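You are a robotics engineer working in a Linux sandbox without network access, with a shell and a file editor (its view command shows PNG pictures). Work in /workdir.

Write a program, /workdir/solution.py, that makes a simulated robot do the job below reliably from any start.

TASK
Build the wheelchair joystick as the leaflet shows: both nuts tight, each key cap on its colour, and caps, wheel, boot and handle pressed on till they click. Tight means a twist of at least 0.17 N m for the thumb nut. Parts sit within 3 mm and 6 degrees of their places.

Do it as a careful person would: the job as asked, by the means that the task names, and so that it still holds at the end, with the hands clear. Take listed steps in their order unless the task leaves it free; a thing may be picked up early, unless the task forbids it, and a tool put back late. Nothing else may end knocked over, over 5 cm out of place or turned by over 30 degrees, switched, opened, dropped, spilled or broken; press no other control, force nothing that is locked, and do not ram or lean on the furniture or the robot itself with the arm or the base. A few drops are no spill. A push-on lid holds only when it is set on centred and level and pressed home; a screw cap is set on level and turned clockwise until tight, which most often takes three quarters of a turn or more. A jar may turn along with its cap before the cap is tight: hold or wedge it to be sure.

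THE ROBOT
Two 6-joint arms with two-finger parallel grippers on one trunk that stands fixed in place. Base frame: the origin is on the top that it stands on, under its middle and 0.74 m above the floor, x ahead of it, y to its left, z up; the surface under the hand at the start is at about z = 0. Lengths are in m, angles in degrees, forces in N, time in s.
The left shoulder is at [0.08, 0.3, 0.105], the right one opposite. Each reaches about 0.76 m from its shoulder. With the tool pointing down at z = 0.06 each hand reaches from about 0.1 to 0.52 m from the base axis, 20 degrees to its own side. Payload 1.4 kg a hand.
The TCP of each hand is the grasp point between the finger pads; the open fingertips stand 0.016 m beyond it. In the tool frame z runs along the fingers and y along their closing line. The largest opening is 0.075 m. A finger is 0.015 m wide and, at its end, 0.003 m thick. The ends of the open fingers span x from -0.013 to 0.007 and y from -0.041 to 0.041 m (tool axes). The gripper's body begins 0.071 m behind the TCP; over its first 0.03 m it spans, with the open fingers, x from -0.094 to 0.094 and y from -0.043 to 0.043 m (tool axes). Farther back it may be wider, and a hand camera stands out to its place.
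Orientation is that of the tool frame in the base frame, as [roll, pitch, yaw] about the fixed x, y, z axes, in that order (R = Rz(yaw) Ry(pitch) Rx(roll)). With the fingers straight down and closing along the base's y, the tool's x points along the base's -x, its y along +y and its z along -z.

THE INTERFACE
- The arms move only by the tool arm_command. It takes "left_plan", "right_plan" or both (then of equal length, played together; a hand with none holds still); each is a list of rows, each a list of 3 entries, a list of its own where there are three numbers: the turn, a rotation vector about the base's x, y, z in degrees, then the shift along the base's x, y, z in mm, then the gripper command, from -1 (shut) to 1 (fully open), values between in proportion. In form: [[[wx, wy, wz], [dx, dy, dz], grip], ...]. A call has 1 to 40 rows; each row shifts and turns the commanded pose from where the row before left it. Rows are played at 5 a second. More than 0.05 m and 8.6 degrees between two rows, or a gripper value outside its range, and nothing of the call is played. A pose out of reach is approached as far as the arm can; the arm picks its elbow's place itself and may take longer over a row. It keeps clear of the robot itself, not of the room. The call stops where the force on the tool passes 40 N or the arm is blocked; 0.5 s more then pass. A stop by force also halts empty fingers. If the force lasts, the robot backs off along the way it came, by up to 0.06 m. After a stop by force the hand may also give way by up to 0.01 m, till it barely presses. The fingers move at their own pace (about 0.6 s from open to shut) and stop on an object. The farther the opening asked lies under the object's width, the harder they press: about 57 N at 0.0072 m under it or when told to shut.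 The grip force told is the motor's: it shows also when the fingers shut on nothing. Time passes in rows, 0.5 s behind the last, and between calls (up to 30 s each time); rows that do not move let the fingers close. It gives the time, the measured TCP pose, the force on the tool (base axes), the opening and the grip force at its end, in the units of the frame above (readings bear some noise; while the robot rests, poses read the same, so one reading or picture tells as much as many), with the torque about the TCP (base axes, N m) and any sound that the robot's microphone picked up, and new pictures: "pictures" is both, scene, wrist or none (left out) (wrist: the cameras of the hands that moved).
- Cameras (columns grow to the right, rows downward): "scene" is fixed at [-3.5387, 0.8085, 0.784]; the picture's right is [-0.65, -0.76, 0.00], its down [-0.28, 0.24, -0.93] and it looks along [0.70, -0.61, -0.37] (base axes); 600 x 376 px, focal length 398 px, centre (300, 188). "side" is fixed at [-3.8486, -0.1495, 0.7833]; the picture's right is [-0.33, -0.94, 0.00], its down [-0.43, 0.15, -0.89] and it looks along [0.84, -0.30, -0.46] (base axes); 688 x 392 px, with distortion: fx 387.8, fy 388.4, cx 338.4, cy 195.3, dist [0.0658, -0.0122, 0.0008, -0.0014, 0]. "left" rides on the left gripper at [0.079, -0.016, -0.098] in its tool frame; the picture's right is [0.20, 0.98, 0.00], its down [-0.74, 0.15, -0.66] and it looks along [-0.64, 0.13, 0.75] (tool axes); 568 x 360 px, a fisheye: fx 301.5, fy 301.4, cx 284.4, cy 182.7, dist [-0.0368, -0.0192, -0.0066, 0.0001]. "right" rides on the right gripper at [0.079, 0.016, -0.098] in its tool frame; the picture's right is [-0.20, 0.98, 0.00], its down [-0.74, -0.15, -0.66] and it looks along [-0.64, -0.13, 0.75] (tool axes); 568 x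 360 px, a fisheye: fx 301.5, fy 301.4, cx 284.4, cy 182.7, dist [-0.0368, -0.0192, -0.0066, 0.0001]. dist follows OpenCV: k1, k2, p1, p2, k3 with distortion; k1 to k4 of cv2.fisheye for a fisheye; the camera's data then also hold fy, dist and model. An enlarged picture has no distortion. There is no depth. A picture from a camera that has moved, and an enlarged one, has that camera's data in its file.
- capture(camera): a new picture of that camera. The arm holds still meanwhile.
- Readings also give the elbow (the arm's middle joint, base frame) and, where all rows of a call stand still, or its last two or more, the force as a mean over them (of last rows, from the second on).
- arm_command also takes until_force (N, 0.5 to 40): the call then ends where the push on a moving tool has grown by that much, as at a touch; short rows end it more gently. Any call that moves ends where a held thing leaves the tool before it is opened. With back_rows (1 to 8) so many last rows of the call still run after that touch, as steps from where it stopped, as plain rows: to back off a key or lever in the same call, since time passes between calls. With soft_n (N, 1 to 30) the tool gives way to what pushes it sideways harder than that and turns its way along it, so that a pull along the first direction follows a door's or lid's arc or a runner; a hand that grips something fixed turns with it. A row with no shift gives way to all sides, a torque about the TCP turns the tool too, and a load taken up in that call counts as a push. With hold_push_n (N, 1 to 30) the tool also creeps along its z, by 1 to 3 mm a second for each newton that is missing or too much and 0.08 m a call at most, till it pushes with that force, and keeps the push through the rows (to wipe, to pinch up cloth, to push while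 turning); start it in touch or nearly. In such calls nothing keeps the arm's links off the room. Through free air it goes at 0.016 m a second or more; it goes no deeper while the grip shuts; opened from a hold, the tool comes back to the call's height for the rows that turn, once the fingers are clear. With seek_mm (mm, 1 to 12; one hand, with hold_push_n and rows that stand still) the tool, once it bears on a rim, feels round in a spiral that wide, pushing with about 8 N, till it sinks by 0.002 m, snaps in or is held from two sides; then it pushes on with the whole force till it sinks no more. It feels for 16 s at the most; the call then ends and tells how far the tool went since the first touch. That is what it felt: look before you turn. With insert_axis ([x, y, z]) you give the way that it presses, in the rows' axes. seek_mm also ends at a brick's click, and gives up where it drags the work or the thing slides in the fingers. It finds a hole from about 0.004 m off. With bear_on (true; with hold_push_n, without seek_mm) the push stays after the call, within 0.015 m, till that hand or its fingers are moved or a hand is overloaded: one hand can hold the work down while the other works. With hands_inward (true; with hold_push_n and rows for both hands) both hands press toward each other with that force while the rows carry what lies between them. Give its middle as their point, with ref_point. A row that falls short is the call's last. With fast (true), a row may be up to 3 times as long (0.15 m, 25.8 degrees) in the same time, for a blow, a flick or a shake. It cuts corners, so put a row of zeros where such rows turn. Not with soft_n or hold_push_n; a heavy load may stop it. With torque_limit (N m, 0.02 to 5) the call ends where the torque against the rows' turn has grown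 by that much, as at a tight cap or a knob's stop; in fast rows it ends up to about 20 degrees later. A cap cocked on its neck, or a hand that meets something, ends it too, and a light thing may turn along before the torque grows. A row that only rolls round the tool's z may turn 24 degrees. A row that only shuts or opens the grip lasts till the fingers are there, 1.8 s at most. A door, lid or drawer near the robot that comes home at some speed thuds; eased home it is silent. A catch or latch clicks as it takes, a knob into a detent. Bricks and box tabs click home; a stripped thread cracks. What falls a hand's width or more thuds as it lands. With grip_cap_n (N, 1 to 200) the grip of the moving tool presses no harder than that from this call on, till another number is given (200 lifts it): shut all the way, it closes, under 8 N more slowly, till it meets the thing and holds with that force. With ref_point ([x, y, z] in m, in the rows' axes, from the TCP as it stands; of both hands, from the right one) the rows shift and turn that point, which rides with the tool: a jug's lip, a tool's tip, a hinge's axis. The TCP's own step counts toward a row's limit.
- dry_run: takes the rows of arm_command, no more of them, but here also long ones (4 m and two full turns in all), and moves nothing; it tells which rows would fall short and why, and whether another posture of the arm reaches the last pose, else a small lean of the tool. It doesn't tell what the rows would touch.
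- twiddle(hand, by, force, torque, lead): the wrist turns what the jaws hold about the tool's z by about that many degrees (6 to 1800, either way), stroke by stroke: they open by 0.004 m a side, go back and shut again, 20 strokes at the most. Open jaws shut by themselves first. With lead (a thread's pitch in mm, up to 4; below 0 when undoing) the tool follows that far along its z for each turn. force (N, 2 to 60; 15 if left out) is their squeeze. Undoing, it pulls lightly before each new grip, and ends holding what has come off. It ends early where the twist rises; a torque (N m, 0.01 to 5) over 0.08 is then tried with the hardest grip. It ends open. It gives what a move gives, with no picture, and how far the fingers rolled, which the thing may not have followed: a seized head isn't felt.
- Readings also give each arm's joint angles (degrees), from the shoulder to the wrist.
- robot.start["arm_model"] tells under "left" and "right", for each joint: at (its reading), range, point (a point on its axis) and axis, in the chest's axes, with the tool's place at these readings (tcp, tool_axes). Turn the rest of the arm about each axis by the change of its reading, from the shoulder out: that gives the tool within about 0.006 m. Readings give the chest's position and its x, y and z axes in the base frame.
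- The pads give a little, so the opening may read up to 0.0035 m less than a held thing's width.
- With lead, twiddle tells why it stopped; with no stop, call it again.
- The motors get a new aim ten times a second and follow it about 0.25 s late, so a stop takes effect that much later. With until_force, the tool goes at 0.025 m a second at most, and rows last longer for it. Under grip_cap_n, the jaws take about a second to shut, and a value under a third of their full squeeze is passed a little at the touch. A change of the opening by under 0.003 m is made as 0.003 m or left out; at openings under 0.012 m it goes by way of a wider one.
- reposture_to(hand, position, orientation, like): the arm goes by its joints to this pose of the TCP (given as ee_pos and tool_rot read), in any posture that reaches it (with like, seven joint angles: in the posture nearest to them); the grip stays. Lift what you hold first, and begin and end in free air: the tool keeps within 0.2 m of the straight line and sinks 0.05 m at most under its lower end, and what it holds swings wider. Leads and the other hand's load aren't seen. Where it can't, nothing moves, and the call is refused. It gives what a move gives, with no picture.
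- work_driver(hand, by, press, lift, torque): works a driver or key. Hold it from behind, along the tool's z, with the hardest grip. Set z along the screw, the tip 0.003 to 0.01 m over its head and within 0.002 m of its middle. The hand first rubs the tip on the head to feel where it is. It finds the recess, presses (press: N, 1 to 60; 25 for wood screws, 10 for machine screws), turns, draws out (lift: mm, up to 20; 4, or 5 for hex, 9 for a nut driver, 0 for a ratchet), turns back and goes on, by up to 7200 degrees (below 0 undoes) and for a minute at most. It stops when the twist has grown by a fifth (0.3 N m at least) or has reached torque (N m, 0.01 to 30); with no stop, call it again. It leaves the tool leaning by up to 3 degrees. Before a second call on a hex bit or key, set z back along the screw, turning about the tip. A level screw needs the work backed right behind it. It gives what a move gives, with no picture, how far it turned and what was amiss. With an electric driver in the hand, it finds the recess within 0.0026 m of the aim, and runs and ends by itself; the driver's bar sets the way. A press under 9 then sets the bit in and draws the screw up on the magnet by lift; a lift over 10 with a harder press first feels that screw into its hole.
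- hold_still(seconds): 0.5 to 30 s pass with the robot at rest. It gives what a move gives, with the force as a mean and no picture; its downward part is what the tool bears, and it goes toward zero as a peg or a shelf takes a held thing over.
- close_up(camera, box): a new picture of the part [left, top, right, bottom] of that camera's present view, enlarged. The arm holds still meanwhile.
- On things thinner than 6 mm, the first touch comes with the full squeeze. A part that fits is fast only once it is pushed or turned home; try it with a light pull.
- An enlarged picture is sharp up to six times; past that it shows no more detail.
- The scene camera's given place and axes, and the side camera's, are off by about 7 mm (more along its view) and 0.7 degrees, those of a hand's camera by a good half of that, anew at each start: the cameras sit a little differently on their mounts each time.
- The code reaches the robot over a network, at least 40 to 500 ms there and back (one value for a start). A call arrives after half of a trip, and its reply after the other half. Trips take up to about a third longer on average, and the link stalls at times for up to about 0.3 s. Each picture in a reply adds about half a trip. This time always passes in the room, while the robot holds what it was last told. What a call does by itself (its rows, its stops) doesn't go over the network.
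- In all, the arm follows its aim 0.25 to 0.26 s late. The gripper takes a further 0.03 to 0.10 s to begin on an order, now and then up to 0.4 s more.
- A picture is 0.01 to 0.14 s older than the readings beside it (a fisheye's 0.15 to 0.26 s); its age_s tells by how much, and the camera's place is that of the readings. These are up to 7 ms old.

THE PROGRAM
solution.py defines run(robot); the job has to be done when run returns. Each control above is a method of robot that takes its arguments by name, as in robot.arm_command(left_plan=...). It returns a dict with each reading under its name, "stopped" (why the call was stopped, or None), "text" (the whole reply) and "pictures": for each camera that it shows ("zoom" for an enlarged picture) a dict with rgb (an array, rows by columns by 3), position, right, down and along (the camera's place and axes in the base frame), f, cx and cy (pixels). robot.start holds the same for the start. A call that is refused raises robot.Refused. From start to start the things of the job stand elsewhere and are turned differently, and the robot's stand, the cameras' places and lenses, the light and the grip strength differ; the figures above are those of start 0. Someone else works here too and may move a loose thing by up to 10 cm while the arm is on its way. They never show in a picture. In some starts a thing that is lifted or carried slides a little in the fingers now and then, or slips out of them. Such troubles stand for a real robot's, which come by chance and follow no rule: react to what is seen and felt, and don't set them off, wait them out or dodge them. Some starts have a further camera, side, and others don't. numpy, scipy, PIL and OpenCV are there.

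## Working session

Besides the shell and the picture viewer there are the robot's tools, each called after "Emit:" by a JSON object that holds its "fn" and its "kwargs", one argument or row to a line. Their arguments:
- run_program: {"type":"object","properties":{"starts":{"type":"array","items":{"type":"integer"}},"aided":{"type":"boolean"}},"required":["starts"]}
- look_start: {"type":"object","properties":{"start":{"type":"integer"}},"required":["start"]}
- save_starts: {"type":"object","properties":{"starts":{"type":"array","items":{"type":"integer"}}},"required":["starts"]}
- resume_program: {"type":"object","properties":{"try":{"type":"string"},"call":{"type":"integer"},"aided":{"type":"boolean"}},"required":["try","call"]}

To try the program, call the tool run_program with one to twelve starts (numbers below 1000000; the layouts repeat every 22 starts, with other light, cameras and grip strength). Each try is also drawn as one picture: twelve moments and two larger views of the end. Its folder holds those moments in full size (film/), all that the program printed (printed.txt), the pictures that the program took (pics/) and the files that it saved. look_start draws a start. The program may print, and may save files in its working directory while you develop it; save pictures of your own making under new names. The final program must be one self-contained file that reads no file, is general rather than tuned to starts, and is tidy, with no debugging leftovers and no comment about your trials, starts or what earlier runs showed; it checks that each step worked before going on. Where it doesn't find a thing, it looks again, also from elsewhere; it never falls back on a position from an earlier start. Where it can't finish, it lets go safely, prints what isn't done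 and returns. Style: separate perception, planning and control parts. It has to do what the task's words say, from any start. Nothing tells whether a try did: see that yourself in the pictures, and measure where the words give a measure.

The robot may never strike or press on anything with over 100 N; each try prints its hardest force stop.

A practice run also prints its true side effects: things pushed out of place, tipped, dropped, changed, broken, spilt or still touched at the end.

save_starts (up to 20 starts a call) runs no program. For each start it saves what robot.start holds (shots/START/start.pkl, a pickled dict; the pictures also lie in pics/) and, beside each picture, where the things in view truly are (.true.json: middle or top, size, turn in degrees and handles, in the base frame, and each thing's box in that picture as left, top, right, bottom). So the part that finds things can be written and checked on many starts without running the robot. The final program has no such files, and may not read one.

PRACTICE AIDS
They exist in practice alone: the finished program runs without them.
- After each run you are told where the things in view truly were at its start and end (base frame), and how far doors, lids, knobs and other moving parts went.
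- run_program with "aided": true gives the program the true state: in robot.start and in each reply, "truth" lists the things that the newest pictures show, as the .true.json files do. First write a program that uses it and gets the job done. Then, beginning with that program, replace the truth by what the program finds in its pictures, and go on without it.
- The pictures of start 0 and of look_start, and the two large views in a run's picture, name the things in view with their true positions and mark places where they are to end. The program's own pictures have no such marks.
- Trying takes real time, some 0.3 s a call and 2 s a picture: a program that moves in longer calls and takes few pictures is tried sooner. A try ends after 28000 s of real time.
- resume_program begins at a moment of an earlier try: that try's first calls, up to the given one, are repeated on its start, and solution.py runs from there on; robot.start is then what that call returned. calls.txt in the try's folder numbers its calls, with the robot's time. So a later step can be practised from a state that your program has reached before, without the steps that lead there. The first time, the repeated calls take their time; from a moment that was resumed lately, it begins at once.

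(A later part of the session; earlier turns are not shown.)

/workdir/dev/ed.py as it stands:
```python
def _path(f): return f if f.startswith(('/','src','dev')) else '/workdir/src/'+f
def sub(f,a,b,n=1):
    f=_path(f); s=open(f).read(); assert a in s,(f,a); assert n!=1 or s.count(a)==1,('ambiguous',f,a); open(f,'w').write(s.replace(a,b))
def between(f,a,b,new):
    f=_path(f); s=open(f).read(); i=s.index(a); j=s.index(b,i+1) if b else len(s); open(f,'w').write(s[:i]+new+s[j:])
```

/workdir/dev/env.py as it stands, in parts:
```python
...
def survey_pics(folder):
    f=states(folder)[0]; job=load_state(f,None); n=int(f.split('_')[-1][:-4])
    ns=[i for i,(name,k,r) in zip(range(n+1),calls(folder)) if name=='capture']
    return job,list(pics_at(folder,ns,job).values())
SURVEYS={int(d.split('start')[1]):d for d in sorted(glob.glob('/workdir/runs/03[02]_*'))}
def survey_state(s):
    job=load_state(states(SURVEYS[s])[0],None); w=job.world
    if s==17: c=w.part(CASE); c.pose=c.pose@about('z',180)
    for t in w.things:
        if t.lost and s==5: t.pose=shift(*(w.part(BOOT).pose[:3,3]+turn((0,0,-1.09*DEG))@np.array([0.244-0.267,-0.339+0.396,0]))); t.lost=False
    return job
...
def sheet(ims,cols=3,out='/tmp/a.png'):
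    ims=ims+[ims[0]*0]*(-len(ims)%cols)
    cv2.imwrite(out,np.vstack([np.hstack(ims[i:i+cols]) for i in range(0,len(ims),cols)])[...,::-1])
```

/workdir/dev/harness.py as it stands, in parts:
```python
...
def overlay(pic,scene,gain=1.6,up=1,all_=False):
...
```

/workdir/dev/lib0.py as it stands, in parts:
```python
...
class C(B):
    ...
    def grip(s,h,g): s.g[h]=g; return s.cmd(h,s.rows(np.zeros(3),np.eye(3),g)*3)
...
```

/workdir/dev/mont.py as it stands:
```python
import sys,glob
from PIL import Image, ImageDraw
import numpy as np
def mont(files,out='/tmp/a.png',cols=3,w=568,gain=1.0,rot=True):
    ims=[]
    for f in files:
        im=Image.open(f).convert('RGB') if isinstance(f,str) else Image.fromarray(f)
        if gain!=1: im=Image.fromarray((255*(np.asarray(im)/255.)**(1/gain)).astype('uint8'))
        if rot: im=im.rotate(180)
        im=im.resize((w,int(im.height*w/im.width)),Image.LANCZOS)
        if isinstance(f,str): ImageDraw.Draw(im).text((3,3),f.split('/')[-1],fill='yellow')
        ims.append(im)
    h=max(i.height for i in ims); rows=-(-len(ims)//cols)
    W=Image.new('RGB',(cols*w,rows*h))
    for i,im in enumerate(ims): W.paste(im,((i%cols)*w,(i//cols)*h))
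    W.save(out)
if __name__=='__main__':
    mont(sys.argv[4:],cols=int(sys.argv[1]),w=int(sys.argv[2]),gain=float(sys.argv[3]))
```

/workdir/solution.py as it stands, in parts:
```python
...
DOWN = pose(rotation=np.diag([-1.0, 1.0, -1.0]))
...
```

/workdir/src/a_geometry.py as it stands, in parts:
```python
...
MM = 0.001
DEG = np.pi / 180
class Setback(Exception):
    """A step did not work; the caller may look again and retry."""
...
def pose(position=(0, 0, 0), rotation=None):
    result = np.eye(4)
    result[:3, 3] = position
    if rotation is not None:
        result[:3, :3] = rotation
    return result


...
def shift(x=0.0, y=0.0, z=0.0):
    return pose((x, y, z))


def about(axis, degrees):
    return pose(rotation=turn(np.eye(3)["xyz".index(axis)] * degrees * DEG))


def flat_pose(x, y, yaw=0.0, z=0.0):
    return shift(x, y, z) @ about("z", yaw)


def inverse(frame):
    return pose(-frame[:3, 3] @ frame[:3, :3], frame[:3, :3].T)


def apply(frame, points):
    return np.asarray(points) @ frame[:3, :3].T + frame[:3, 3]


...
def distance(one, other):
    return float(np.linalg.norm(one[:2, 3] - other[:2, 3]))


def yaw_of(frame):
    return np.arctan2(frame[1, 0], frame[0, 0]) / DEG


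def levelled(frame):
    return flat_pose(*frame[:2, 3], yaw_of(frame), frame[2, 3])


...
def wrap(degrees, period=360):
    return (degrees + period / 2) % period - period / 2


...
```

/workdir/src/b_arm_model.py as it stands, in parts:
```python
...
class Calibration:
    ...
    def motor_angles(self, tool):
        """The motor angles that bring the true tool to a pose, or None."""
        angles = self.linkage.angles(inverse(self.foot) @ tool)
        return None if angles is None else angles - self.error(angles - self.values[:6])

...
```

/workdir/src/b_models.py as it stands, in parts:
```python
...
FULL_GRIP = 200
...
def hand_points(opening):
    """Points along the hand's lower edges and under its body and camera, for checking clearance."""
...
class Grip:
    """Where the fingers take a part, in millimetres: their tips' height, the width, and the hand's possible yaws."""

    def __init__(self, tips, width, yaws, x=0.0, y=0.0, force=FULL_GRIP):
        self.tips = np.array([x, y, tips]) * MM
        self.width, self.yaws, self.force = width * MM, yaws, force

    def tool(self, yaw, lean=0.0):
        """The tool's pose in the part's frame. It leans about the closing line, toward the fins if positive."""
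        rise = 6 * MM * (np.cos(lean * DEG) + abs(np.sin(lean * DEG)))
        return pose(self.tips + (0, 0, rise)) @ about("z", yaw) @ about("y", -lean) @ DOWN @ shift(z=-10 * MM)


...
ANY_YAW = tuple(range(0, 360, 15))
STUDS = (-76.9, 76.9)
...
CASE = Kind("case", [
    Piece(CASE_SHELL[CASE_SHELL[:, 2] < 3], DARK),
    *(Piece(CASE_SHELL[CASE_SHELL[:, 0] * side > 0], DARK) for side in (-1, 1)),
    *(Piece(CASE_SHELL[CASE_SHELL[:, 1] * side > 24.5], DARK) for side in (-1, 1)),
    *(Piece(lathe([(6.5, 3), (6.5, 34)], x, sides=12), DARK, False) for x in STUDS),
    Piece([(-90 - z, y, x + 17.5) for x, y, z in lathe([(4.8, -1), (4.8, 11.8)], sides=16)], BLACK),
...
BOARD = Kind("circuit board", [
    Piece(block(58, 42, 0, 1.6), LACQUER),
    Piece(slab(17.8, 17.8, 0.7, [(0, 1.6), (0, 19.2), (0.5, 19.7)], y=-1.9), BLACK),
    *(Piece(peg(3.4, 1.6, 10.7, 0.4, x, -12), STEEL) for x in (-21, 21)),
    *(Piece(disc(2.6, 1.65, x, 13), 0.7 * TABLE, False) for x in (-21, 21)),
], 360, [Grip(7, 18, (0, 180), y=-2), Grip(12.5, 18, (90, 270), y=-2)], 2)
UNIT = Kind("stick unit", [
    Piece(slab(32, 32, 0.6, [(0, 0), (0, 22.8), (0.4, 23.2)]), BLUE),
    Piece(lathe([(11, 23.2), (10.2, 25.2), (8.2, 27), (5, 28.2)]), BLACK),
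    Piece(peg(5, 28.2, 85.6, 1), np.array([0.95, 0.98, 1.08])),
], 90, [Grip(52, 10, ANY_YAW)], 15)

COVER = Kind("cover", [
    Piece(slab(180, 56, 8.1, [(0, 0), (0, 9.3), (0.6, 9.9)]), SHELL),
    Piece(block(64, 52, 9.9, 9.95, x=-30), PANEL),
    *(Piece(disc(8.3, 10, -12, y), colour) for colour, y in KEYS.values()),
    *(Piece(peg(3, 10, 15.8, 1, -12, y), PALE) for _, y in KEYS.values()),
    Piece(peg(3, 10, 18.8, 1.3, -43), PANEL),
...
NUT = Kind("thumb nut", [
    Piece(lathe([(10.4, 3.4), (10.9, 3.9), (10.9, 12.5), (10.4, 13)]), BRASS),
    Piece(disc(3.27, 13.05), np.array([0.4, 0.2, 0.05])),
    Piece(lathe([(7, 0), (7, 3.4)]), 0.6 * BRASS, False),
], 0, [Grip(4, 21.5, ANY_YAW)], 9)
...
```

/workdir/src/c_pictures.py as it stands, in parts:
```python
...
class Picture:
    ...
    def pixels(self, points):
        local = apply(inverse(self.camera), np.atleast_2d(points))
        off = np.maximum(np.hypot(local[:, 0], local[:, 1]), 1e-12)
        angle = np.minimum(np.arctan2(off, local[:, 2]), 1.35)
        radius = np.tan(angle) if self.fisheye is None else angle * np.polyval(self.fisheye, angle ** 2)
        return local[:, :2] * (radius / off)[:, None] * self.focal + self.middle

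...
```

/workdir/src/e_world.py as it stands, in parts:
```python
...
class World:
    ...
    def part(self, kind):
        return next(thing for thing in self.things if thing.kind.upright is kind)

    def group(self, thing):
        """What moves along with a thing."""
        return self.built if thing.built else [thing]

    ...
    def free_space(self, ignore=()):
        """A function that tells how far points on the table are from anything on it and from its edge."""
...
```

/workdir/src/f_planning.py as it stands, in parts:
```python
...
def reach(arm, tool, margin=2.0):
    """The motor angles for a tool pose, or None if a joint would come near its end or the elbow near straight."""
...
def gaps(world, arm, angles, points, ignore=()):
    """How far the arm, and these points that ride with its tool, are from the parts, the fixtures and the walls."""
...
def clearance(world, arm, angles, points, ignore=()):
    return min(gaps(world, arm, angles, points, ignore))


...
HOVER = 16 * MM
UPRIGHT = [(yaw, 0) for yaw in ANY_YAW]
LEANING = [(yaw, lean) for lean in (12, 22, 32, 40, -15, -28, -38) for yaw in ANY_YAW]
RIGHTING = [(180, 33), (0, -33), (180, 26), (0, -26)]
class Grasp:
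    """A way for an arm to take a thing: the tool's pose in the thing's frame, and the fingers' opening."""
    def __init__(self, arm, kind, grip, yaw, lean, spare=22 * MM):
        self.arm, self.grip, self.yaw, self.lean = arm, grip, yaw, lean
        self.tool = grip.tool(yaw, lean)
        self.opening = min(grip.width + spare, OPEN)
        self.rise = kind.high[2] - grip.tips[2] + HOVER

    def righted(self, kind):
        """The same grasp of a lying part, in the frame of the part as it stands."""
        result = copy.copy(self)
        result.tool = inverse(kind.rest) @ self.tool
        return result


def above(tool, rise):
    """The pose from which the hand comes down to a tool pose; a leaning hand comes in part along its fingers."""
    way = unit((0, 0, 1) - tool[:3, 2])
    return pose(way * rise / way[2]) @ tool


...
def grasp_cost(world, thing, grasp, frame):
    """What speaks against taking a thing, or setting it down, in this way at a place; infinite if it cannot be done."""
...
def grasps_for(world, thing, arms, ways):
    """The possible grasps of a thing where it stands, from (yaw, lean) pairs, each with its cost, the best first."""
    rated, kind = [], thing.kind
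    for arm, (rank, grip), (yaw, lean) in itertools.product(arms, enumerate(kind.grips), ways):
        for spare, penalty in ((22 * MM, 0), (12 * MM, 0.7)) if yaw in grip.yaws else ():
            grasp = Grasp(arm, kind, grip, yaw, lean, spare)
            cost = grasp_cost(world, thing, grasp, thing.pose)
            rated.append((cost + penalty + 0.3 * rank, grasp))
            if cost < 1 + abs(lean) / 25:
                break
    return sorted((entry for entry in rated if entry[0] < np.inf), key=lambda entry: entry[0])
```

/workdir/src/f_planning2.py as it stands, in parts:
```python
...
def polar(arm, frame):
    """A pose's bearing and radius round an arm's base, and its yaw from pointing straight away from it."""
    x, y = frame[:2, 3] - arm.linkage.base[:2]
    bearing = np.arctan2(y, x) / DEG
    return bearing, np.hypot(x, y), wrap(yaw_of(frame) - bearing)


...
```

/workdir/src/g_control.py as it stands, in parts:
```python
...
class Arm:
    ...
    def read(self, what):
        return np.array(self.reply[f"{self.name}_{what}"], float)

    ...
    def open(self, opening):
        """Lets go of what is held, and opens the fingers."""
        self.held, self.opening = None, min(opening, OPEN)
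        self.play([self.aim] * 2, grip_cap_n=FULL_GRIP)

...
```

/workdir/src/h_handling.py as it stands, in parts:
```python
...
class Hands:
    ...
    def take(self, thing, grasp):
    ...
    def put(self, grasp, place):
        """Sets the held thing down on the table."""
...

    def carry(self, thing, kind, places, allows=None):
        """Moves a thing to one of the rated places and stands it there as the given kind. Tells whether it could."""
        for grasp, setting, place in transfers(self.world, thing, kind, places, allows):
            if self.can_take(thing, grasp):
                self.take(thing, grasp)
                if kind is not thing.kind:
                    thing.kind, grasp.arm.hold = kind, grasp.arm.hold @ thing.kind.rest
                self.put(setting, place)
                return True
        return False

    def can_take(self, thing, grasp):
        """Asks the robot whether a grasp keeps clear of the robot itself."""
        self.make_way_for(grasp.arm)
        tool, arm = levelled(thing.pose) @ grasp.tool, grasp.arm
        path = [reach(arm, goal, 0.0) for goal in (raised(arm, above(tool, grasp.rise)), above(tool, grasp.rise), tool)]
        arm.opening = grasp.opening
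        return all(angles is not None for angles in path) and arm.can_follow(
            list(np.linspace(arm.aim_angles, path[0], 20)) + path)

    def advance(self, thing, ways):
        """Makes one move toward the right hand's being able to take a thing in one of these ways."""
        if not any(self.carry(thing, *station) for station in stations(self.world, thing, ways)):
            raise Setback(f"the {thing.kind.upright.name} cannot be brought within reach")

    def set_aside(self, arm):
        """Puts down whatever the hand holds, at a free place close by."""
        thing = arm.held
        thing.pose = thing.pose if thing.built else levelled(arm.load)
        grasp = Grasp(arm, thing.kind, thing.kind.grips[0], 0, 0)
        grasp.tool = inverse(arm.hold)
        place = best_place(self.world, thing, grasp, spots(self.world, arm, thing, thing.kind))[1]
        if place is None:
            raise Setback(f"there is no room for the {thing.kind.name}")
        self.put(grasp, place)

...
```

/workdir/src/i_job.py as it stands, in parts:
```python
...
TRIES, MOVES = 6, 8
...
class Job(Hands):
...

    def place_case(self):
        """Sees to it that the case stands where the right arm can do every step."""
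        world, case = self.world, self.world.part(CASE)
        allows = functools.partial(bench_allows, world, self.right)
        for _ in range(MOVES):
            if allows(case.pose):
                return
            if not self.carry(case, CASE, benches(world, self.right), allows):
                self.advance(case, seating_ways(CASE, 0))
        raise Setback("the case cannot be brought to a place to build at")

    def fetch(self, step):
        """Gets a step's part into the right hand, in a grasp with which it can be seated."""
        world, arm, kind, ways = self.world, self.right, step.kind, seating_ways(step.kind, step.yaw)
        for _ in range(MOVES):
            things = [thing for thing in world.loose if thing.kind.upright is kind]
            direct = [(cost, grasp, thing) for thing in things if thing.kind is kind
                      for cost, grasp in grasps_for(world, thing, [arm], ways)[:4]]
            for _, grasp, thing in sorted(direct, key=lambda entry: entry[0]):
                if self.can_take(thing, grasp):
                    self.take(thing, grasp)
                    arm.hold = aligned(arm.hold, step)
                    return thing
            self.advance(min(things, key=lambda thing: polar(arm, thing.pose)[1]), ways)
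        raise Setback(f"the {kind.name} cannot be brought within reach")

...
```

View /tmp/a.png

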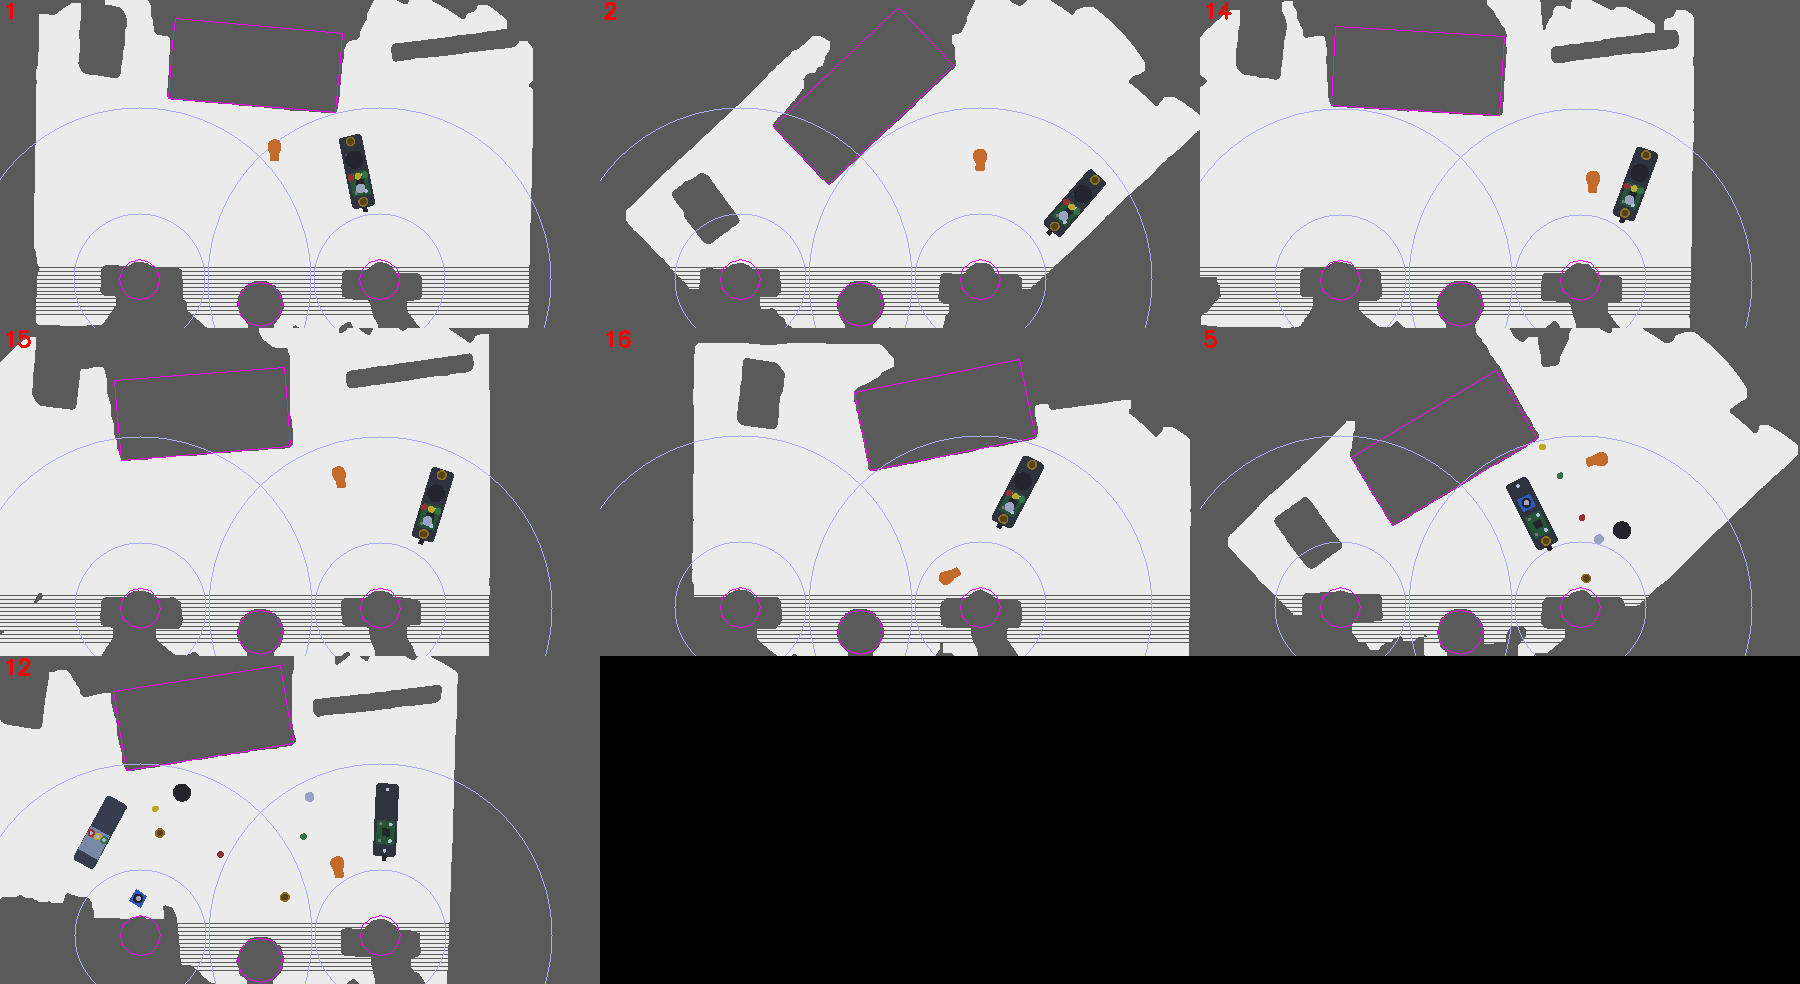

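```bash
cd /workdir; cat > /tmp/t.py <<'EOF'
exec(open('/workdir/dev/sim.py').read().split("if __name__")[0])
for s,kind,an in ((5,NUT,'right'),(12,UNIT,'left'),(12,UNIT,'right')):
    job=survey_state(s); w=job.world; a=getattr(job,an)
    t=min([t for t in w.loose if t.kind is kind],key=lambda t:polar(a,t.pose)[1]); print(s,an,np.round(polar(a,t.pose),3))
    for lean in (-15,-28,-38,-46,-55,-65) if polar(a,t.pose)[1]<0.3 else (32,40,48,56):
        row=[]
        for yaw in ANY_YAW:
            g=Grasp(a,kind,kind.grips[0],yaw,lean,12*MM); tool=t.pose@g.tool
            st=[reach(a,above(tool,h)) for h in (0,g.rise/3,g.rise,g.rise+8*MM)]
            if abs(wrap(yaw+polar(a,t.pose)[2]))>50: continue
            if any(x is None for x in st):
                ang=a.calibration.motor_angles(above(tool,0 if st[0] is None else g.rise+8*MM)); row.append(f"{yaw}:X{'' if ang is None else (ang/DEG).round().astype(int).tolist()}"); continue
            pts=hand_points(g.opening); low=apply(tool,pts[pts[:,2]<-20*MM])[:,2].min()
            row.append(f"{yaw}:low{low/MM:.0f}"+str((np.min([gaps(w,a,x,pts,[t]) for x in st[:3]],0)/MM).round().astype(int)[:2].tolist()))
        print('  ',lean,' '.join(row))
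EOF
timeout 550 python3 /tmp/t.py; python3 - <<'EOF'
exec(open('/workdir/dev/env.py').read())
job,pics=survey_pics(SURVEYS[12]); w=job.world; t=w.part(UNIT)
ims=[overlay(p,w.fixtures,all_=True) for p in sorted(pics,key=lambda p:np.linalg.norm(p.pixels(shift(0.06,0.3,0.08)[:3,3])[0]-p.middle))[:6]]
sheet(ims,3)
EOF
```

```text
5 right [-11.95   0.08  24.89]
   -15 0:low34[22, -39] 15:low34[29, -37] 300:low34[30, -43] 315:low34[31, -44] 330:low34[34, -42] 345:low34[30, -44]
   -28 0:low22[7, -25] 15:low22[5, -29] 300:low22[15, -29] 315:low22[14, -23] 330:low22[16, -19] 345:low22[13, -20]
   -38 0:low13[-3, -3] 15:low13[-4, -11] 300:low13[6, -8] 315:low13[-1, -1] 330:low13[2, 4] 345:low13[-2, 2]
   -46 0:low-1[-1, 15] 15:low-1[-4, 6] 300:low-1[0, 9] 315:low-1[-3, 16] 330:low-1[-3, 21] 345:low-1[-5, 19]
   -55 0:low-20[-2, 21] 15:low-20[-3, 17] 300:low-20[-5, 19] 315:low-20[-4, 23] 330:low-20[-5, 28] 345:low-20[-4, 25]
   -65 0:X[7, 39, 118, 87, -5, -1] 15:low-41[1, 17] 300:X[-36, 38, 119, 86, 10, 6] 315:X[-25, 39, 117, 87, 6, 4] 330:X[-14, 39, 116, 88, 3, 2] 345:X[-4, 39, 116, 88, -1, 0]
12 left [  2.68   0.09 -34.67]
   -15 0:X[-12, -15, 122, 90, 4, 16] 15:X[-5, -13, 121, 90, 2, 8] 30:X[3, -13, 120, 90, 0, 1] 45:X[10, -13, 120, 90, -2, -7] 60:X[17, -14, 121, 90, -4, -14] 75:X[25, -16, 122, 89, -5, -22] 345:X[-19, -17, 123, 90, 5, 23]
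   -28 0:X[-15, -2, 118, 94, 6, 11] 15:X[-7, 0, 116, 94, 3, 6] 30:X[2, 0, 116, 94, 0, 0] 45:X[11, 0, 116, 94, -3, -6] 60:X[19, -1, 117, 94, -5, -11] 75:X[28, -3, 118, 93, -8, -17] 345:X[-24, -5, 120, 93, 8, 17]
   -38 0:X[-17, 8, 115, 97, 7, 9] 15:X[-7, 9, 113, 98, 4, 4] 30:X[2, 10, 112, 98, 0, 0] 45:X[11, 10, 112, 98, -3, -5] 60:X[21, 9, 113, 98, -6, -10] 75:X[30, 7, 115, 97, -9, -14] 345:X[-26, 5, 118, 96, 10, 13]
   -46 0:X[-18, 15, 113, 100, 8, 7] 15:X[-7, 19, 123, 86, 5, 4] 30:X[2, 19, 122, 87, 1, -1] 45:X[11, 19, 123, 87, -3, -5] 60:X[21, 18, 124, 86, -7, -9] 75:X[31, 14, 113, 100, -10, -12] 345:X[-28, 12, 116, 99, 11, 11]
   -55 0:X[-17, 26, 123, 88, 9, 6] 15:X[-8, 27, 121, 90, 5, 3] 30:X[2, 28, 120, 90, 1, -1] 45:X[12, 27, 120, 90, -3, -4] 60:X[21, 27, 121, 89, -8, -7] 75:X[31, 25, 124, 88, -12, -11] 345:X[-27, 23, 126, 87, 13, 9]
   -65 0:X[-18, 35, 121, 92, 10, 4] 15:X[-8, 36, 118, 93, 6, 1] 30:X[2, 37, 117, 94, 1, -1] 45:X[12, 37, 118, 94, -4, -4] 60:X[22, 36, 119, 93, -8, -6] 75:X[31, 34, 121, 91, -13, -8] 345:X[-28, 33, 124, 90, 14, 6]
12 right [  81.2     0.61 -113.19]
   32 75:X 90:X 105:X 120:X 135:X 150:X
   40 75:X 90:X[86, 56, 25, 58, -13, 23] 105:low60[4, -12] 120:low60[-5, 1] 135:low60[-6, 8] 150:X
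   48 75:low42[18, -42] 90:low42[8, -27] 105:low42[8, -10] 120:low42[5, 4] 135:low42[-3, 14] 150:low42[-4, 22]
   56 75:low24[15, -51] 90:low24[4, -27] 105:low24[1, -10] 120:low24[-1, 8] 135:low24[-1, 21] 150:low24[-2, 28]
```

View /tmp/a.png

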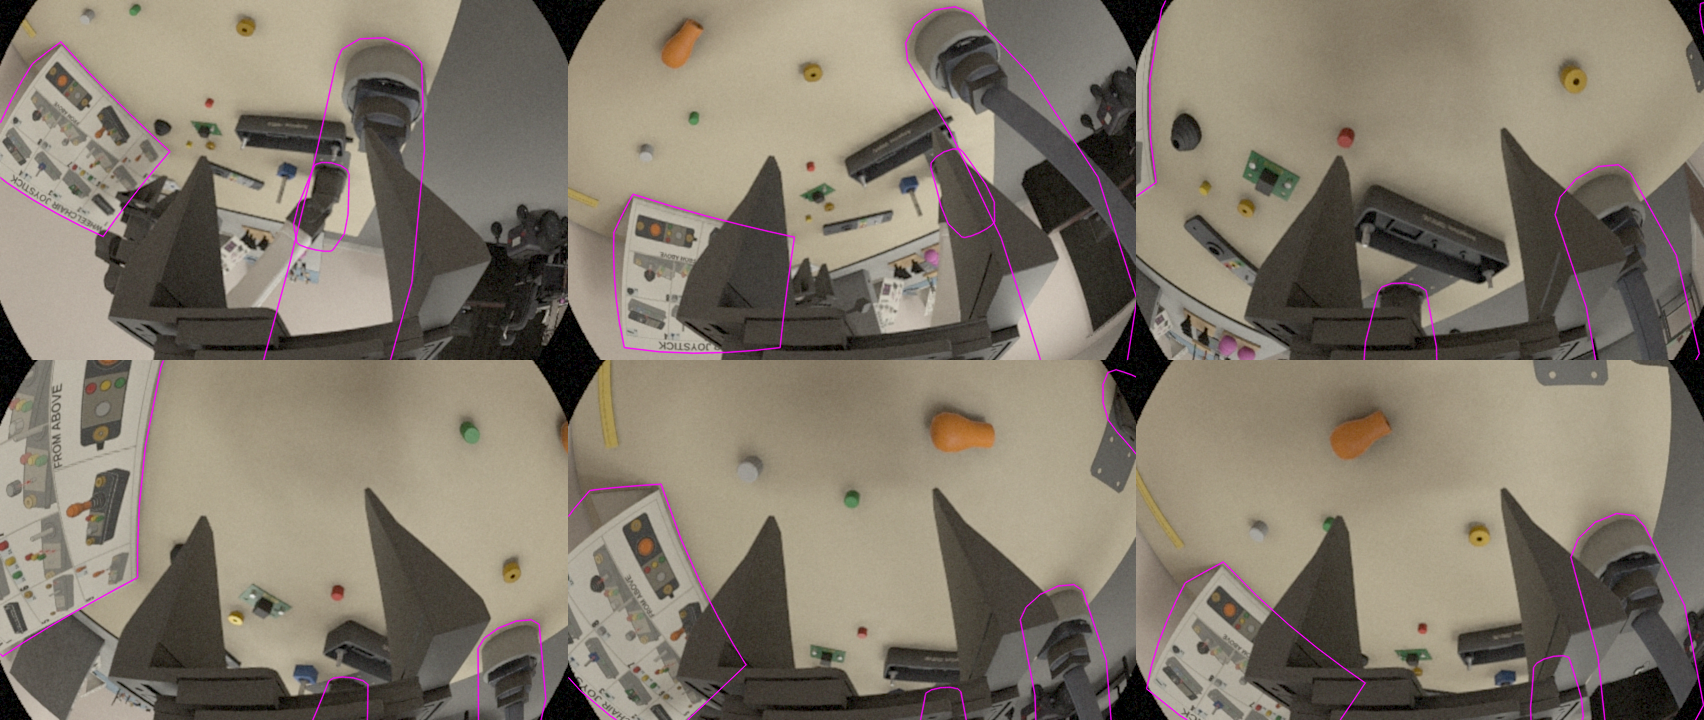

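```bash
cd /workdir; cat > src/f_planning2.py <<'EOF'
BENCH_BEARINGS = range(-75, 40, 3)
ELBOW_ROOM = 0.16


def around(arm, bearing, radius, yaw=0.0):
    """A level pose on the table round an arm's base, turned by a yaw from pointing straight away from it."""
    return flat_pose(*arm.linkage.base[:2], bearing) @ flat_pose(radius, 0, yaw)


def polar(arm, frame):
    """A pose's bearing and radius round an arm's base, and its yaw from pointing straight away from it."""
    x, y = frame[:2, 3] - arm.linkage.base[:2]
    bearing = np.arctan2(y, x) / DEG
    return bearing, np.hypot(x, y), wrap(yaw_of(frame) - bearing)


def seating_ways(kind, yaw):
    """The ways to take a part from which it can be seated with the hand at a yaw in its frame."""
    return [way for way in UPRIGHT if not kind.period or (way[0] - yaw) % kind.period == 0]


def aligned(hold, step):
    """The hold of a part that repeats as it turns, renamed so that the hand has the step's yaw in the part's frame."""
    off = yaw_of(inverse(hold) @ DOWN) - step.yaw
    return hold @ about("z", off - (wrap(off, step.kind.period) if step.kind.period else 0))


def is_bench(world, frame):
    """Whether the right arm can do every step with the case at this place."""
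    arm = world.arms[0]
    _, radius, yaw = polar(arm, frame)
    if not 0.255 < radius < 0.325 or abs(yaw) > 27:
        return False
    works = [(x * MM, 0.064, roll) for x in STUDS for roll in (-80, -40, 0, 40, 80)] + [(0.03, 0.132, 0)]
    for x, height, roll in works:
        angles = reach(arm, levelled(frame) @ flat_pose(x, 0, roll, height - frame[2, 3]) @ DOWN, 1.0)
        if angles is None or clearance(world, arm, angles, hand_points(0.04), world.things) < 12 * MM:
            return False
    return True


def room_round(room_at, kind, frame):
    return room_at(apply(frame, kind.skin[::2])).min()


def benches(world):
    """Places at which to build, each with what speaks against it, the best first.

    A part by the arm's base is taken with the hand leaning outward, so the bench should not stand before it.
    """
    arm, room_at, rated = world.arms[0], world.free_space(world.built), []
    close = [bearing for bearing, radius, _ in (polar(arm, thing.pose) for thing in world.loose) if radius < 0.14]
    for bearing, radius, yaw in itertools.product(BENCH_BEARINGS, (0.265, 0.277, 0.29, 0.305), (0, -10, 10, -20, 20)):
        frame = around(arm, bearing, radius, yaw)
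        room = room_round(room_at, CASE, frame)
        if room > 16 * MM:
            cost = 6 * max(1 - room / (65 * MM), 0) ** 2 + (yaw / 25) ** 2 + max(bearing - 10, 0) / 40
            cost += sum(4 * max(1 - abs(other - bearing) / 45, 0) for other in close)
            rated.append((cost + abs(radius - 0.29) * 8, frame))
    return sorted(rated, key=lambda entry: entry[0])


def spots(world, arm, thing, kind):
    """Free places within an arm's easy reach, each with what speaks against it, the best first."""
    room_at, rated = world.free_space(world.group(thing)), []
    for bearing, radius in itertools.product(range(-100, 100, 4), np.arange(0.22, 0.41, 0.02)):
        place = around(arm, bearing, radius)
        if room_at(place[:3, 3]) < 25 * MM:
            continue
        for yaw in range(-180, 180, 20 if kind.long else 30):
            frame = place @ about("z", yaw)
            room = room_round(room_at, kind, frame)
            if room > (13 if kind.long else 16) * MM:
                cost = 4 * max(1 - room / (55 * MM), 0) ** 2 + ((radius - 0.3) / 0.09) ** 2
                cost += 0.7 * distance(frame, thing.pose) + ((yaw / 70) ** 2 if kind in (CASE, COVER, BOARD) else 0)
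                rated.append((cost, frame))
    return sorted(rated, key=lambda entry: entry[0])


class Station:
    """Where a thing may be put: the kind that it stands as there, rated places, and a test that a place must pass."""

    def __init__(self, kind, places, test=None):
        self.kind, self.places = kind, places
        self.passes = functools.lru_cache(maxsize=None)(lambda index: test is None or test(places[index][1]))

    def best_place(self, world, thing, grasp):
        """The best place at which the thing can be set down in a grasp, with its cost."""
        best, tried = (np.inf, None), 0
        for index, (cost, frame) in enumerate(self.places):
            if cost >= best[0] or tried > (25 if best[1] is not None else 150):
                break
            angles = reach(grasp.arm, frame @ grasp.tool, 5.0)
            if angles is not None and cost + (angles[5] / (130 * DEG)) ** 2 < best[0] and self.passes(index):
                tried += 1
                best = min(best, (cost + grasp_cost(world, thing, grasp, frame), frame), key=lambda entry: entry[0])
        return best

    def transfers(self, world, thing):
        """Ways to take the thing with either arm and set it down here: grasp, grasp as set down, and place."""
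        for ways in (UPRIGHT, LEANING) if self.kind is thing.kind else (RIGHTING,):
            options = []
            for arm in world.arms:
                for cost, grasp in grasps_for(world, thing, [arm], ways)[:12]:
                    if sum(option[1].arm is arm for option in options) < 3:
                        setting = grasp if self.kind is thing.kind else grasp.righted(thing.kind)
                        total, frame = self.best_place(world, thing, setting)
                        options += [(cost + total, grasp, setting, frame)] * (frame is not None)
            yield from (option[1:] for option in sorted(options, key=lambda option: option[0]))


def offers(world, thing, grasps, frame):
    """Whether one of these grasps would work well with the thing at a place."""
    return any(grasp_cost(world, thing, grasp, frame) < 2.0 for grasp in grasps)


def stations(world, thing, ways):
    """Where to move a thing so that the right hand can take it in one of these ways; the case goes on to a bench.

    Each station lies a stage farther from that goal than the one before; they end at the stage that it has reached.
    """
    right, kind = world.arms[0], thing.kind
    if kind is CASE:
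        yield Station(CASE, benches(world), functools.partial(is_bench, world))
    wanted = [(right, kind.upright, ways)] + [(right, kind, RIGHTING)] * (kind is not kind.upright)
    for stage, (arm, standing, how) in enumerate(wanted + [(arm, kind, UPRIGHT) for arm in world.arms]):
        grasps = [Grasp(arm, standing, standing.grips[0], yaw, lean) for yaw, lean in how
                  if yaw in standing.grips[0].yaws]
        test = functools.partial(offers, world, thing, grasps)
        if (stage or kind is CASE) and test(thing.pose):
            return
        yield Station(standing, spots(world, arm, thing, standing), test)


def clearings(world, thing, ways):
    """What keeps a thing from being moved on: parts, each with a station at which it is out of the way."""
    def far_from(places, *frames):
        return [entry for entry in places if all(distance(entry[1], frame) > ELBOW_ROOM for frame in frames)]

    empty, case = world.with_only(thing), world.part(CASE)
    plans = (plan for station in stations(empty, thing, ways) for plan in station.transfers(empty, thing))
    for grasp, setting, place in itertools.islice(plans, 3):
        for other in (other for other in world.loose if other is not thing):
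            pair = world.with_only(thing, other)
            if (grasp_cost(pair, thing, grasp, thing.pose) + grasp_cost(pair, thing, setting, place) == np.inf
                    or room_round(pair.free_space(world.group(thing)), thing.kind, place) < 18 * MM):
                for arm in world.arms:
                    yield other, Station(other.kind, far_from(spots(world, arm, other, other.kind), thing.pose, place))
    if thing is not case and distance(case.pose, thing.pose) < 2 * ELBOW_ROOM:
        yield case, Station(CASE, far_from(benches(world), case.pose, thing.pose), functools.partial(is_bench, world))


EOF
cat > /tmp/e.py <<'EOF'
exec(open('/workdir/dev/ed.py').read())
M='src/b_models.py'
sub(M,'''    """Where the fingers take a part, in millimetres: their tips' height, the width, and the hand's possible yaws."""

    def __init__(self, tips, width, yaws, x=0.0, y=0.0, force=FULL_GRIP):
        self.tips = np.array([x, y, tips]) * MM
        self.width, self.yaws, self.force = width * MM, yaws, force
''','''    """Where the fingers take a part, in millimetres: their tips' height, the width, and the hand's possible yaws.

    The hand comes in over the part's top, unless it comes astride a thin part.
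    """

    def __init__(self, tips, width, yaws, x=0.0, y=0.0, force=FULL_GRIP, astride=False):
        self.tips = np.array([x, y, tips]) * MM
        self.width, self.yaws, self.force, self.astride = width * MM, yaws, force, astride
''')
sub(M,'[Grip(52, 10, ANY_YAW)]','[Grip(52, 10, ANY_YAW), Grip(31, 10, ANY_YAW, astride=True)]')
P='src/f_planning.py'
sub(P,'(12, 22, 32, 40, -15, -28, -38)','(12, 22, 32, 40, 47, -15, -28, -36, -42)')
sub(P,'self.rise = kind.high[2] - grip.tips[2] + HOVER','self.rise = HOVER + (0.0 if grip.astride else kind.high[2] - grip.tips[2])')
sub(P,'rated.append((cost + penalty + 0.3 * rank, grasp))','rated.append((cost + penalty + 0.3 * rank + 1.5 * grip.astride, grasp))')
W='src/e_world.py'
sub(W,'''    def group(self, thing):''','''    def with_only(self, *things):
        """The same table with no loose parts on it but these."""
        result = copy.copy(self)
        result.things = [thing for thing in self.things if thing.built or thing in things]
        return result

    def group(self, thing):''')
J='src/i_job.py'
between(J,'    def place_case(','    def fetch(','''    def place_case(self):
        """Sees to it that the case stands where the right arm can do every step."""
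        case = self.world.part(CASE)
        for _ in range(MOVES):
            if is_bench(self.world, case.pose):
                return
            self.advance(case, seating_ways(CASE, 0))
        raise Setback("the case cannot be brought to a place to build at")

''')
sub(J,'''for cost, grasp in grasps_for(world, thing, [arm], ways)[:4]]''','''for cost, grasp in grasps_for(world, thing, [arm], ways)[:4] if not grasp.grip.astride]''')
H='src/h_handling.py'
between(H,'    def carry(','    def can_take(','''    def carry(self, thing, station):
        """Moves a thing to a station. Tells whether it could."""
        for grasp, setting, place in station.transfers(self.world, thing):
            if self.can_take(thing, grasp):
                self.take(thing, grasp)
                if station.kind is not thing.kind:
                    thing.kind, grasp.arm.hold = station.kind, grasp.arm.hold @ thing.kind.rest
                self.put(setting, place)
                return True
        return False

''')
between(H,'    def advance(','    def set_aside(','''    def advance(self, thing, ways):
        """Makes one move toward the right hand's being able to take a thing in one of these ways."""
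        moves = itertools.chain(((thing, station) for station in stations(self.world, thing, ways)),
                                clearings(self.world, thing, ways))
        if not any(self.carry(*move) for move in moves):
            raise Setback(f"the {thing.kind.upright.name} cannot be brought within reach")

''')
sub(H,'place = best_place(self.world, thing, grasp, spots(self.world, arm, thing, thing.kind))[1]','place = Station(thing.kind, spots(self.world, arm, thing, thing.kind)).best_place(self.world, thing, grasp)[1]')
EOF
python3 /tmp/e.py
cat > dev/simall.sh <<'EOF'
cd /workdir; (timeout 570 python3 dev/sim.py 0 1 2 3 4 5 6 7 8 9 > /tmp/s1.txt 2>&1 & timeout 570 python3 dev/sim.py 10 11 12 13 14 15 16 17 18 19 > /tmp/s2.txt 2>&1; wait); cat /tmp/s1.txt /tmp/s2.txt
EOF
sh dev/simall.sh
```

```text
0 ok 26s bench(-51,0.29,0) case:r0>(-51,0.29) nut:r-36!3.3>(16,0.30) handle:r0>(16,0.30) handle:r33>(16,0.30)
1 ok 29s bench(-45,0.28,0) case:r0>(-45,0.28) board:l40>(76,0.30) cover:l0>(76,0.32) handle:r0>(40,0.30) handle:l33>(44,0.30)
2 ok 29s bench(-51,0.30,10) case:r0>(-51,0.30) board:r-15>(-12,0.34) unit:l0>(80,0.36) handle:r12>(0,0.30) handle:r-26>(0,0.30)
3 ok 18s bench(-33,0.30,0) case:r0>(-33,0.30) cover:l0>(72,0.30) handle:r0>(-68,0.30) handle:r33>(-68,0.30)
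4 ok 12s bench(33,0.27,10) case:r0>(33,0.27) handle:r-33>(-60,0.30)
5 ok 38s bench(33,0.27,0) case:r0>(33,0.27) board:r0>(-16,0.30) unit:r40>(-16,0.30) cover:l0>(72,0.30) nut:r-42!3.0>(-16,0.30) handle:r0>(-8,0.30) handle:r-26>(-8,0.30)
6 ok 23s bench(-48,0.31,10) case:r0>(-48,0.31) board:r0>(52,0.28) handle:r0>(20,0.30) handle:l33>(40,0.30)
7 ok 18s bench(-42,0.30,10) case:r0>(-42,0.30) boot:r32>(-12,0.30) handle:r33>(8,0.30)
8 ok 18s bench(-15,0.30,0) case:r0>(-15,0.30) board:r0>(36,0.30) cover:l0>(40,0.30) handle:r33>(-56,0.30)
9 ok 16s bench(-45,0.30,0) case:r0>(-45,0.30) board:r0>(28,0.30) handle:r33>(-12,0.30)
10 ok 24s bench(-21,0.29,0) case:r0>(-21,0.29) board:r-36>(60,0.24) nut:r32>(28,0.30) handle:r0>(8,0.30) handle:r33>(8,0.30)
11 ok 36s bench(-54,0.29,0) case:r0>(-54,0.29) board:r-15>(72,0.32) handle:r0>(16,0.30) handle:r-26>(16,0.30)
12 ok 34s bench(-3,0.29,0) case:r0>(-3,0.29) board:l0>(52,0.32) unit:l-36>(76,0.34) cover:l0>(48,0.36) nut:l0>(64,0.30) yellow:l0>(56,0.30) boot:l0>(48,0.30) handle:r-26>(32,0.30)
13 ok 16s bench(-27,0.29,0) case:r0>(-27,0.29) cover:l0>(64,0.34) handle:r33>(28,0.30)
14 ok 22s bench(-30,0.28,10) case:r0>(-30,0.28) board:l0>(56,0.30) unit:l0>(60,0.30) cover:l0>(60,0.32) handle:r0>(-4,0.30) handle:r-26>(-4,0.30)
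15 ok 37s bench(-27,0.29,10) case:r0>(-27,0.29) board:l0>(60,0.32) cover:l0>(72,0.34) wheel:r-28>(76,0.30) boot:l0>(60,0.30) handle:r0>(16,0.30) handle:r-26>(16,0.30)
16 ok 23s bench(-18,0.30,-10) case:r0>(-18,0.30) board:l0>(72,0.34) handle:r0>(44,0.30) handle:l33>(60,0.30)
17 ok 20s bench(-27,0.30,-20) case:r0>(-27,0.30) board:r0>(-56,0.30) yellow:r32>(-4,0.30) handle:r26>(-48,0.30)
18 FAIL no way right 14s bench(-12,0.29,0) case:r40>(-12,0.29) board:l0>(68,0.32) unit:l0>(68,0.30) cover:l0>(64,0.32) cover:r0
19 ok 17s bench(-18,0.29,0) case:r0>(-18,0.29) nut:r32>(4,0.30) handle:r33>(4,0.30)
```

```bash
cd /workdir; for s in 1 3 4 6 9 15; do echo "== $s"; awk '/STEP thumb/{exit} /STEP|look case|sunk to|felt|seated cover|SETBACK/' runs/031_start$s/log.txt | awk '/STEP stick/{p=1} p' | grep -v "sunk" | cut -c1-120 | head -24; done
```

```text
== 1
[210] STEP stick unit
[225]    look case [-0.06  0.16 -0.24 -0.95 -0.62  0.33] 0.988 0.899 259.685 z 0.472
[231]    look case [ 0.04 -0.01  0.19  0.9   0.77 -0.38] 1.000 1.000 236.764 z 0.089
[240]    felt 0.404
[243]    look case [-0.03 -0.01 -0.03 -0.33 -0.2   0.17] 0.923 0.906 271.688 z 0.260
[243] STEP cover
[281]    look case [-0.21 -0.08 -0.35  1.15 -1.41 -1.59] 0.952 0.892 185.734 z -1.335
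[290]    felt 22.593
[296]    felt 22.683
[306]    felt 1.713
[316]    felt 22.694
[322]    felt 22.574
[330]    felt 22.870
[336]    felt 18.295
[339]    felt 11.693
[342]    felt 5.643
[345]    felt 1.881
[347] SETBACK the cover does not go into its seat
[374] STEP cover
[388]    look case [-0.02 -0.05  0.02  0.31  0.07  0.05] 0.929 0.858 197.567 z -1.282
[396]    felt 22.441
[402]    felt 22.489
[410]    felt 22.539
[418]    felt 15.492
== 3
[181] STEP stick unit
[196]    look case [-0.07 -0.23  0.22 -1.39 -0.87  0.6 ] 1.000 1.000 213.273 z 0.695
[201]    look case [-0.09  0.11 -0.15  0.63  0.08 -0.11] 0.947 0.864 218.350 z 0.588
[205]    felt 3.175
[208]    felt 0.876
[211]    look case [ 0.01 -0.08  0.03 -0.22  0.01 -0.02] 0.903 0.896 261.300 z 0.571
[211] STEP cover
[251]    look case [ 0.03 -0.18 -0.34  1.62  0.97 -1.66] 1.000 0.999 176.520 z -1.089
[263]    felt 22.403
[270]    felt 22.622
[280]    felt 15.415
[283]    felt 12.603
[286]    felt 5.009
[289]    felt 2.119
[299]    felt 1.622
[302]    seated cover [-0.08  0.18 -0.04 -0.24  0.18  1.7 ] 0.966 0.954
== 4
[207] STEP stick unit
[221]    look case [-0.05  0.   -0.32 -1.5  -0.27 -0.27] 0.974 0.891 230.612 z 0.463
[224]    look case [0.06 0.07 0.22 1.2  0.54 0.48] 0.987 0.845 206.078 z 0.947
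[232]    felt 0.618
[235]    look case [-0.04 -0.02 -0.13 -0.96 -0.58 -0.29] 0.938 0.924 249.145 z 0.660
[235] STEP cover
[254]    look case [-0.07 -0.08 -0.08  1.05 -0.99 -1.17] 0.983 0.958 177.705 z -0.507
[264]    felt 1.949
[274]    felt 22.359
[280]    felt 22.479
[293]    felt 1.378
[296]    seated cover [ 0.18  0.06 -0.03 -1.45  0.83  1.82] 1.000 1.000
== 6
[187] STEP stick unit
[204]    look case [-0.08  0.07 -0.1  -0.88 -0.19 -0.39] 0.921 0.908 247.356 z -0.226
[209]    look case [0.12 0.19 0.05 1.23 1.28 0.85] 0.991 0.990 242.844 z 0.619
[214]    felt -0.309
[217]    look case [-0.16 -0.12  0.01 -0.61 -0.38 -0.23] 0.827 0.806 253.834 z 0.389
[217] STEP cover
[233]    look case [-0.07 -0.11 -0.13 -0.07 -0.76 -0.5 ] 0.939 0.911 169.572 z -0.108
[243]    felt 0.513
[246]    seated cover [ 0.29 -0.07 -0.24  0.2   0.71  0.92] 0.905 0.875
== 9
[232] STEP stick unit
[247]    look case [-0.22 -0.07 -0.01 -0.72  1.22  0.08] 0.776 0.744 174.881 z -0.238
[250]    look case [ 0.09 -0.02  0.12  0.73 -1.04 -0.35] 0.696 0.660 173.320 z -0.586
[259]    felt 4.548
[262]    felt 0.927
[265]    look case [-0.01  0.06 -0.01 -0.7   0.04 -0.09] 0.659 0.609 199.022 z -0.680
[265] STEP cover
[280]    look case [-0.1  -0.05 -0.42 -1.   -0.33  0.5 ] 0.949 0.879 179.938 z -0.183
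[288]    felt 21.437
[297]    felt 21.624
[304]    felt 21.357
[309]    felt 20.718
[315]    felt 21.429
[322]    felt 21.325
[329]    felt 21.257
[331] SETBACK the cover does not go into its seat
[358] STEP cover
[373]    look case [-0.2  -0.03 -0.16  1.57 -0.31 -1.82] 0.891 0.801 220.288 z -1.999
[387]    felt 2.523
[393]    felt 16.704
[396]    felt 11.412
[399]    felt 5.619
[402]    felt 2.514
[411]    felt 15.926
== 15
[213] STEP stick unit
[228]    look case [ 0.03  0.18 -0.16 -0.74 -0.56 -0.07] 0.980 0.978 262.901 z -0.363
[234]    look case [-0.02 -0.04  0.04  0.23  0.65  0.27] 0.991 0.990 251.587 z -0.088
[241]    felt 4.252
[244]    felt 0.829
[247]    look case [ 0.01 -0.05  0.12  0.12  0.25 -0.04] 0.961 0.947 306.661 z -0.129
[247] STEP cover
[259] SETBACK the cover slipped out of the fingers
[279] STEP cover
[314]    look case [-0.22 -0.27 -0.4   1.24 -0.71 -1.41] 0.967 0.925 186.076 z -1.540
[325]    felt 16.895
[328]    felt 12.494
[331]    felt 5.737
[334]    felt 1.718
[340]    felt 21.868
[347]    felt 18.536
[350]    felt 11.647
[353]    felt 5.778
[356]    felt 1.755
[363]    felt 15.935
[366]    felt 12.439
[369]    felt 5.790
[372]    felt 2.022
[382]    felt 17.442
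```

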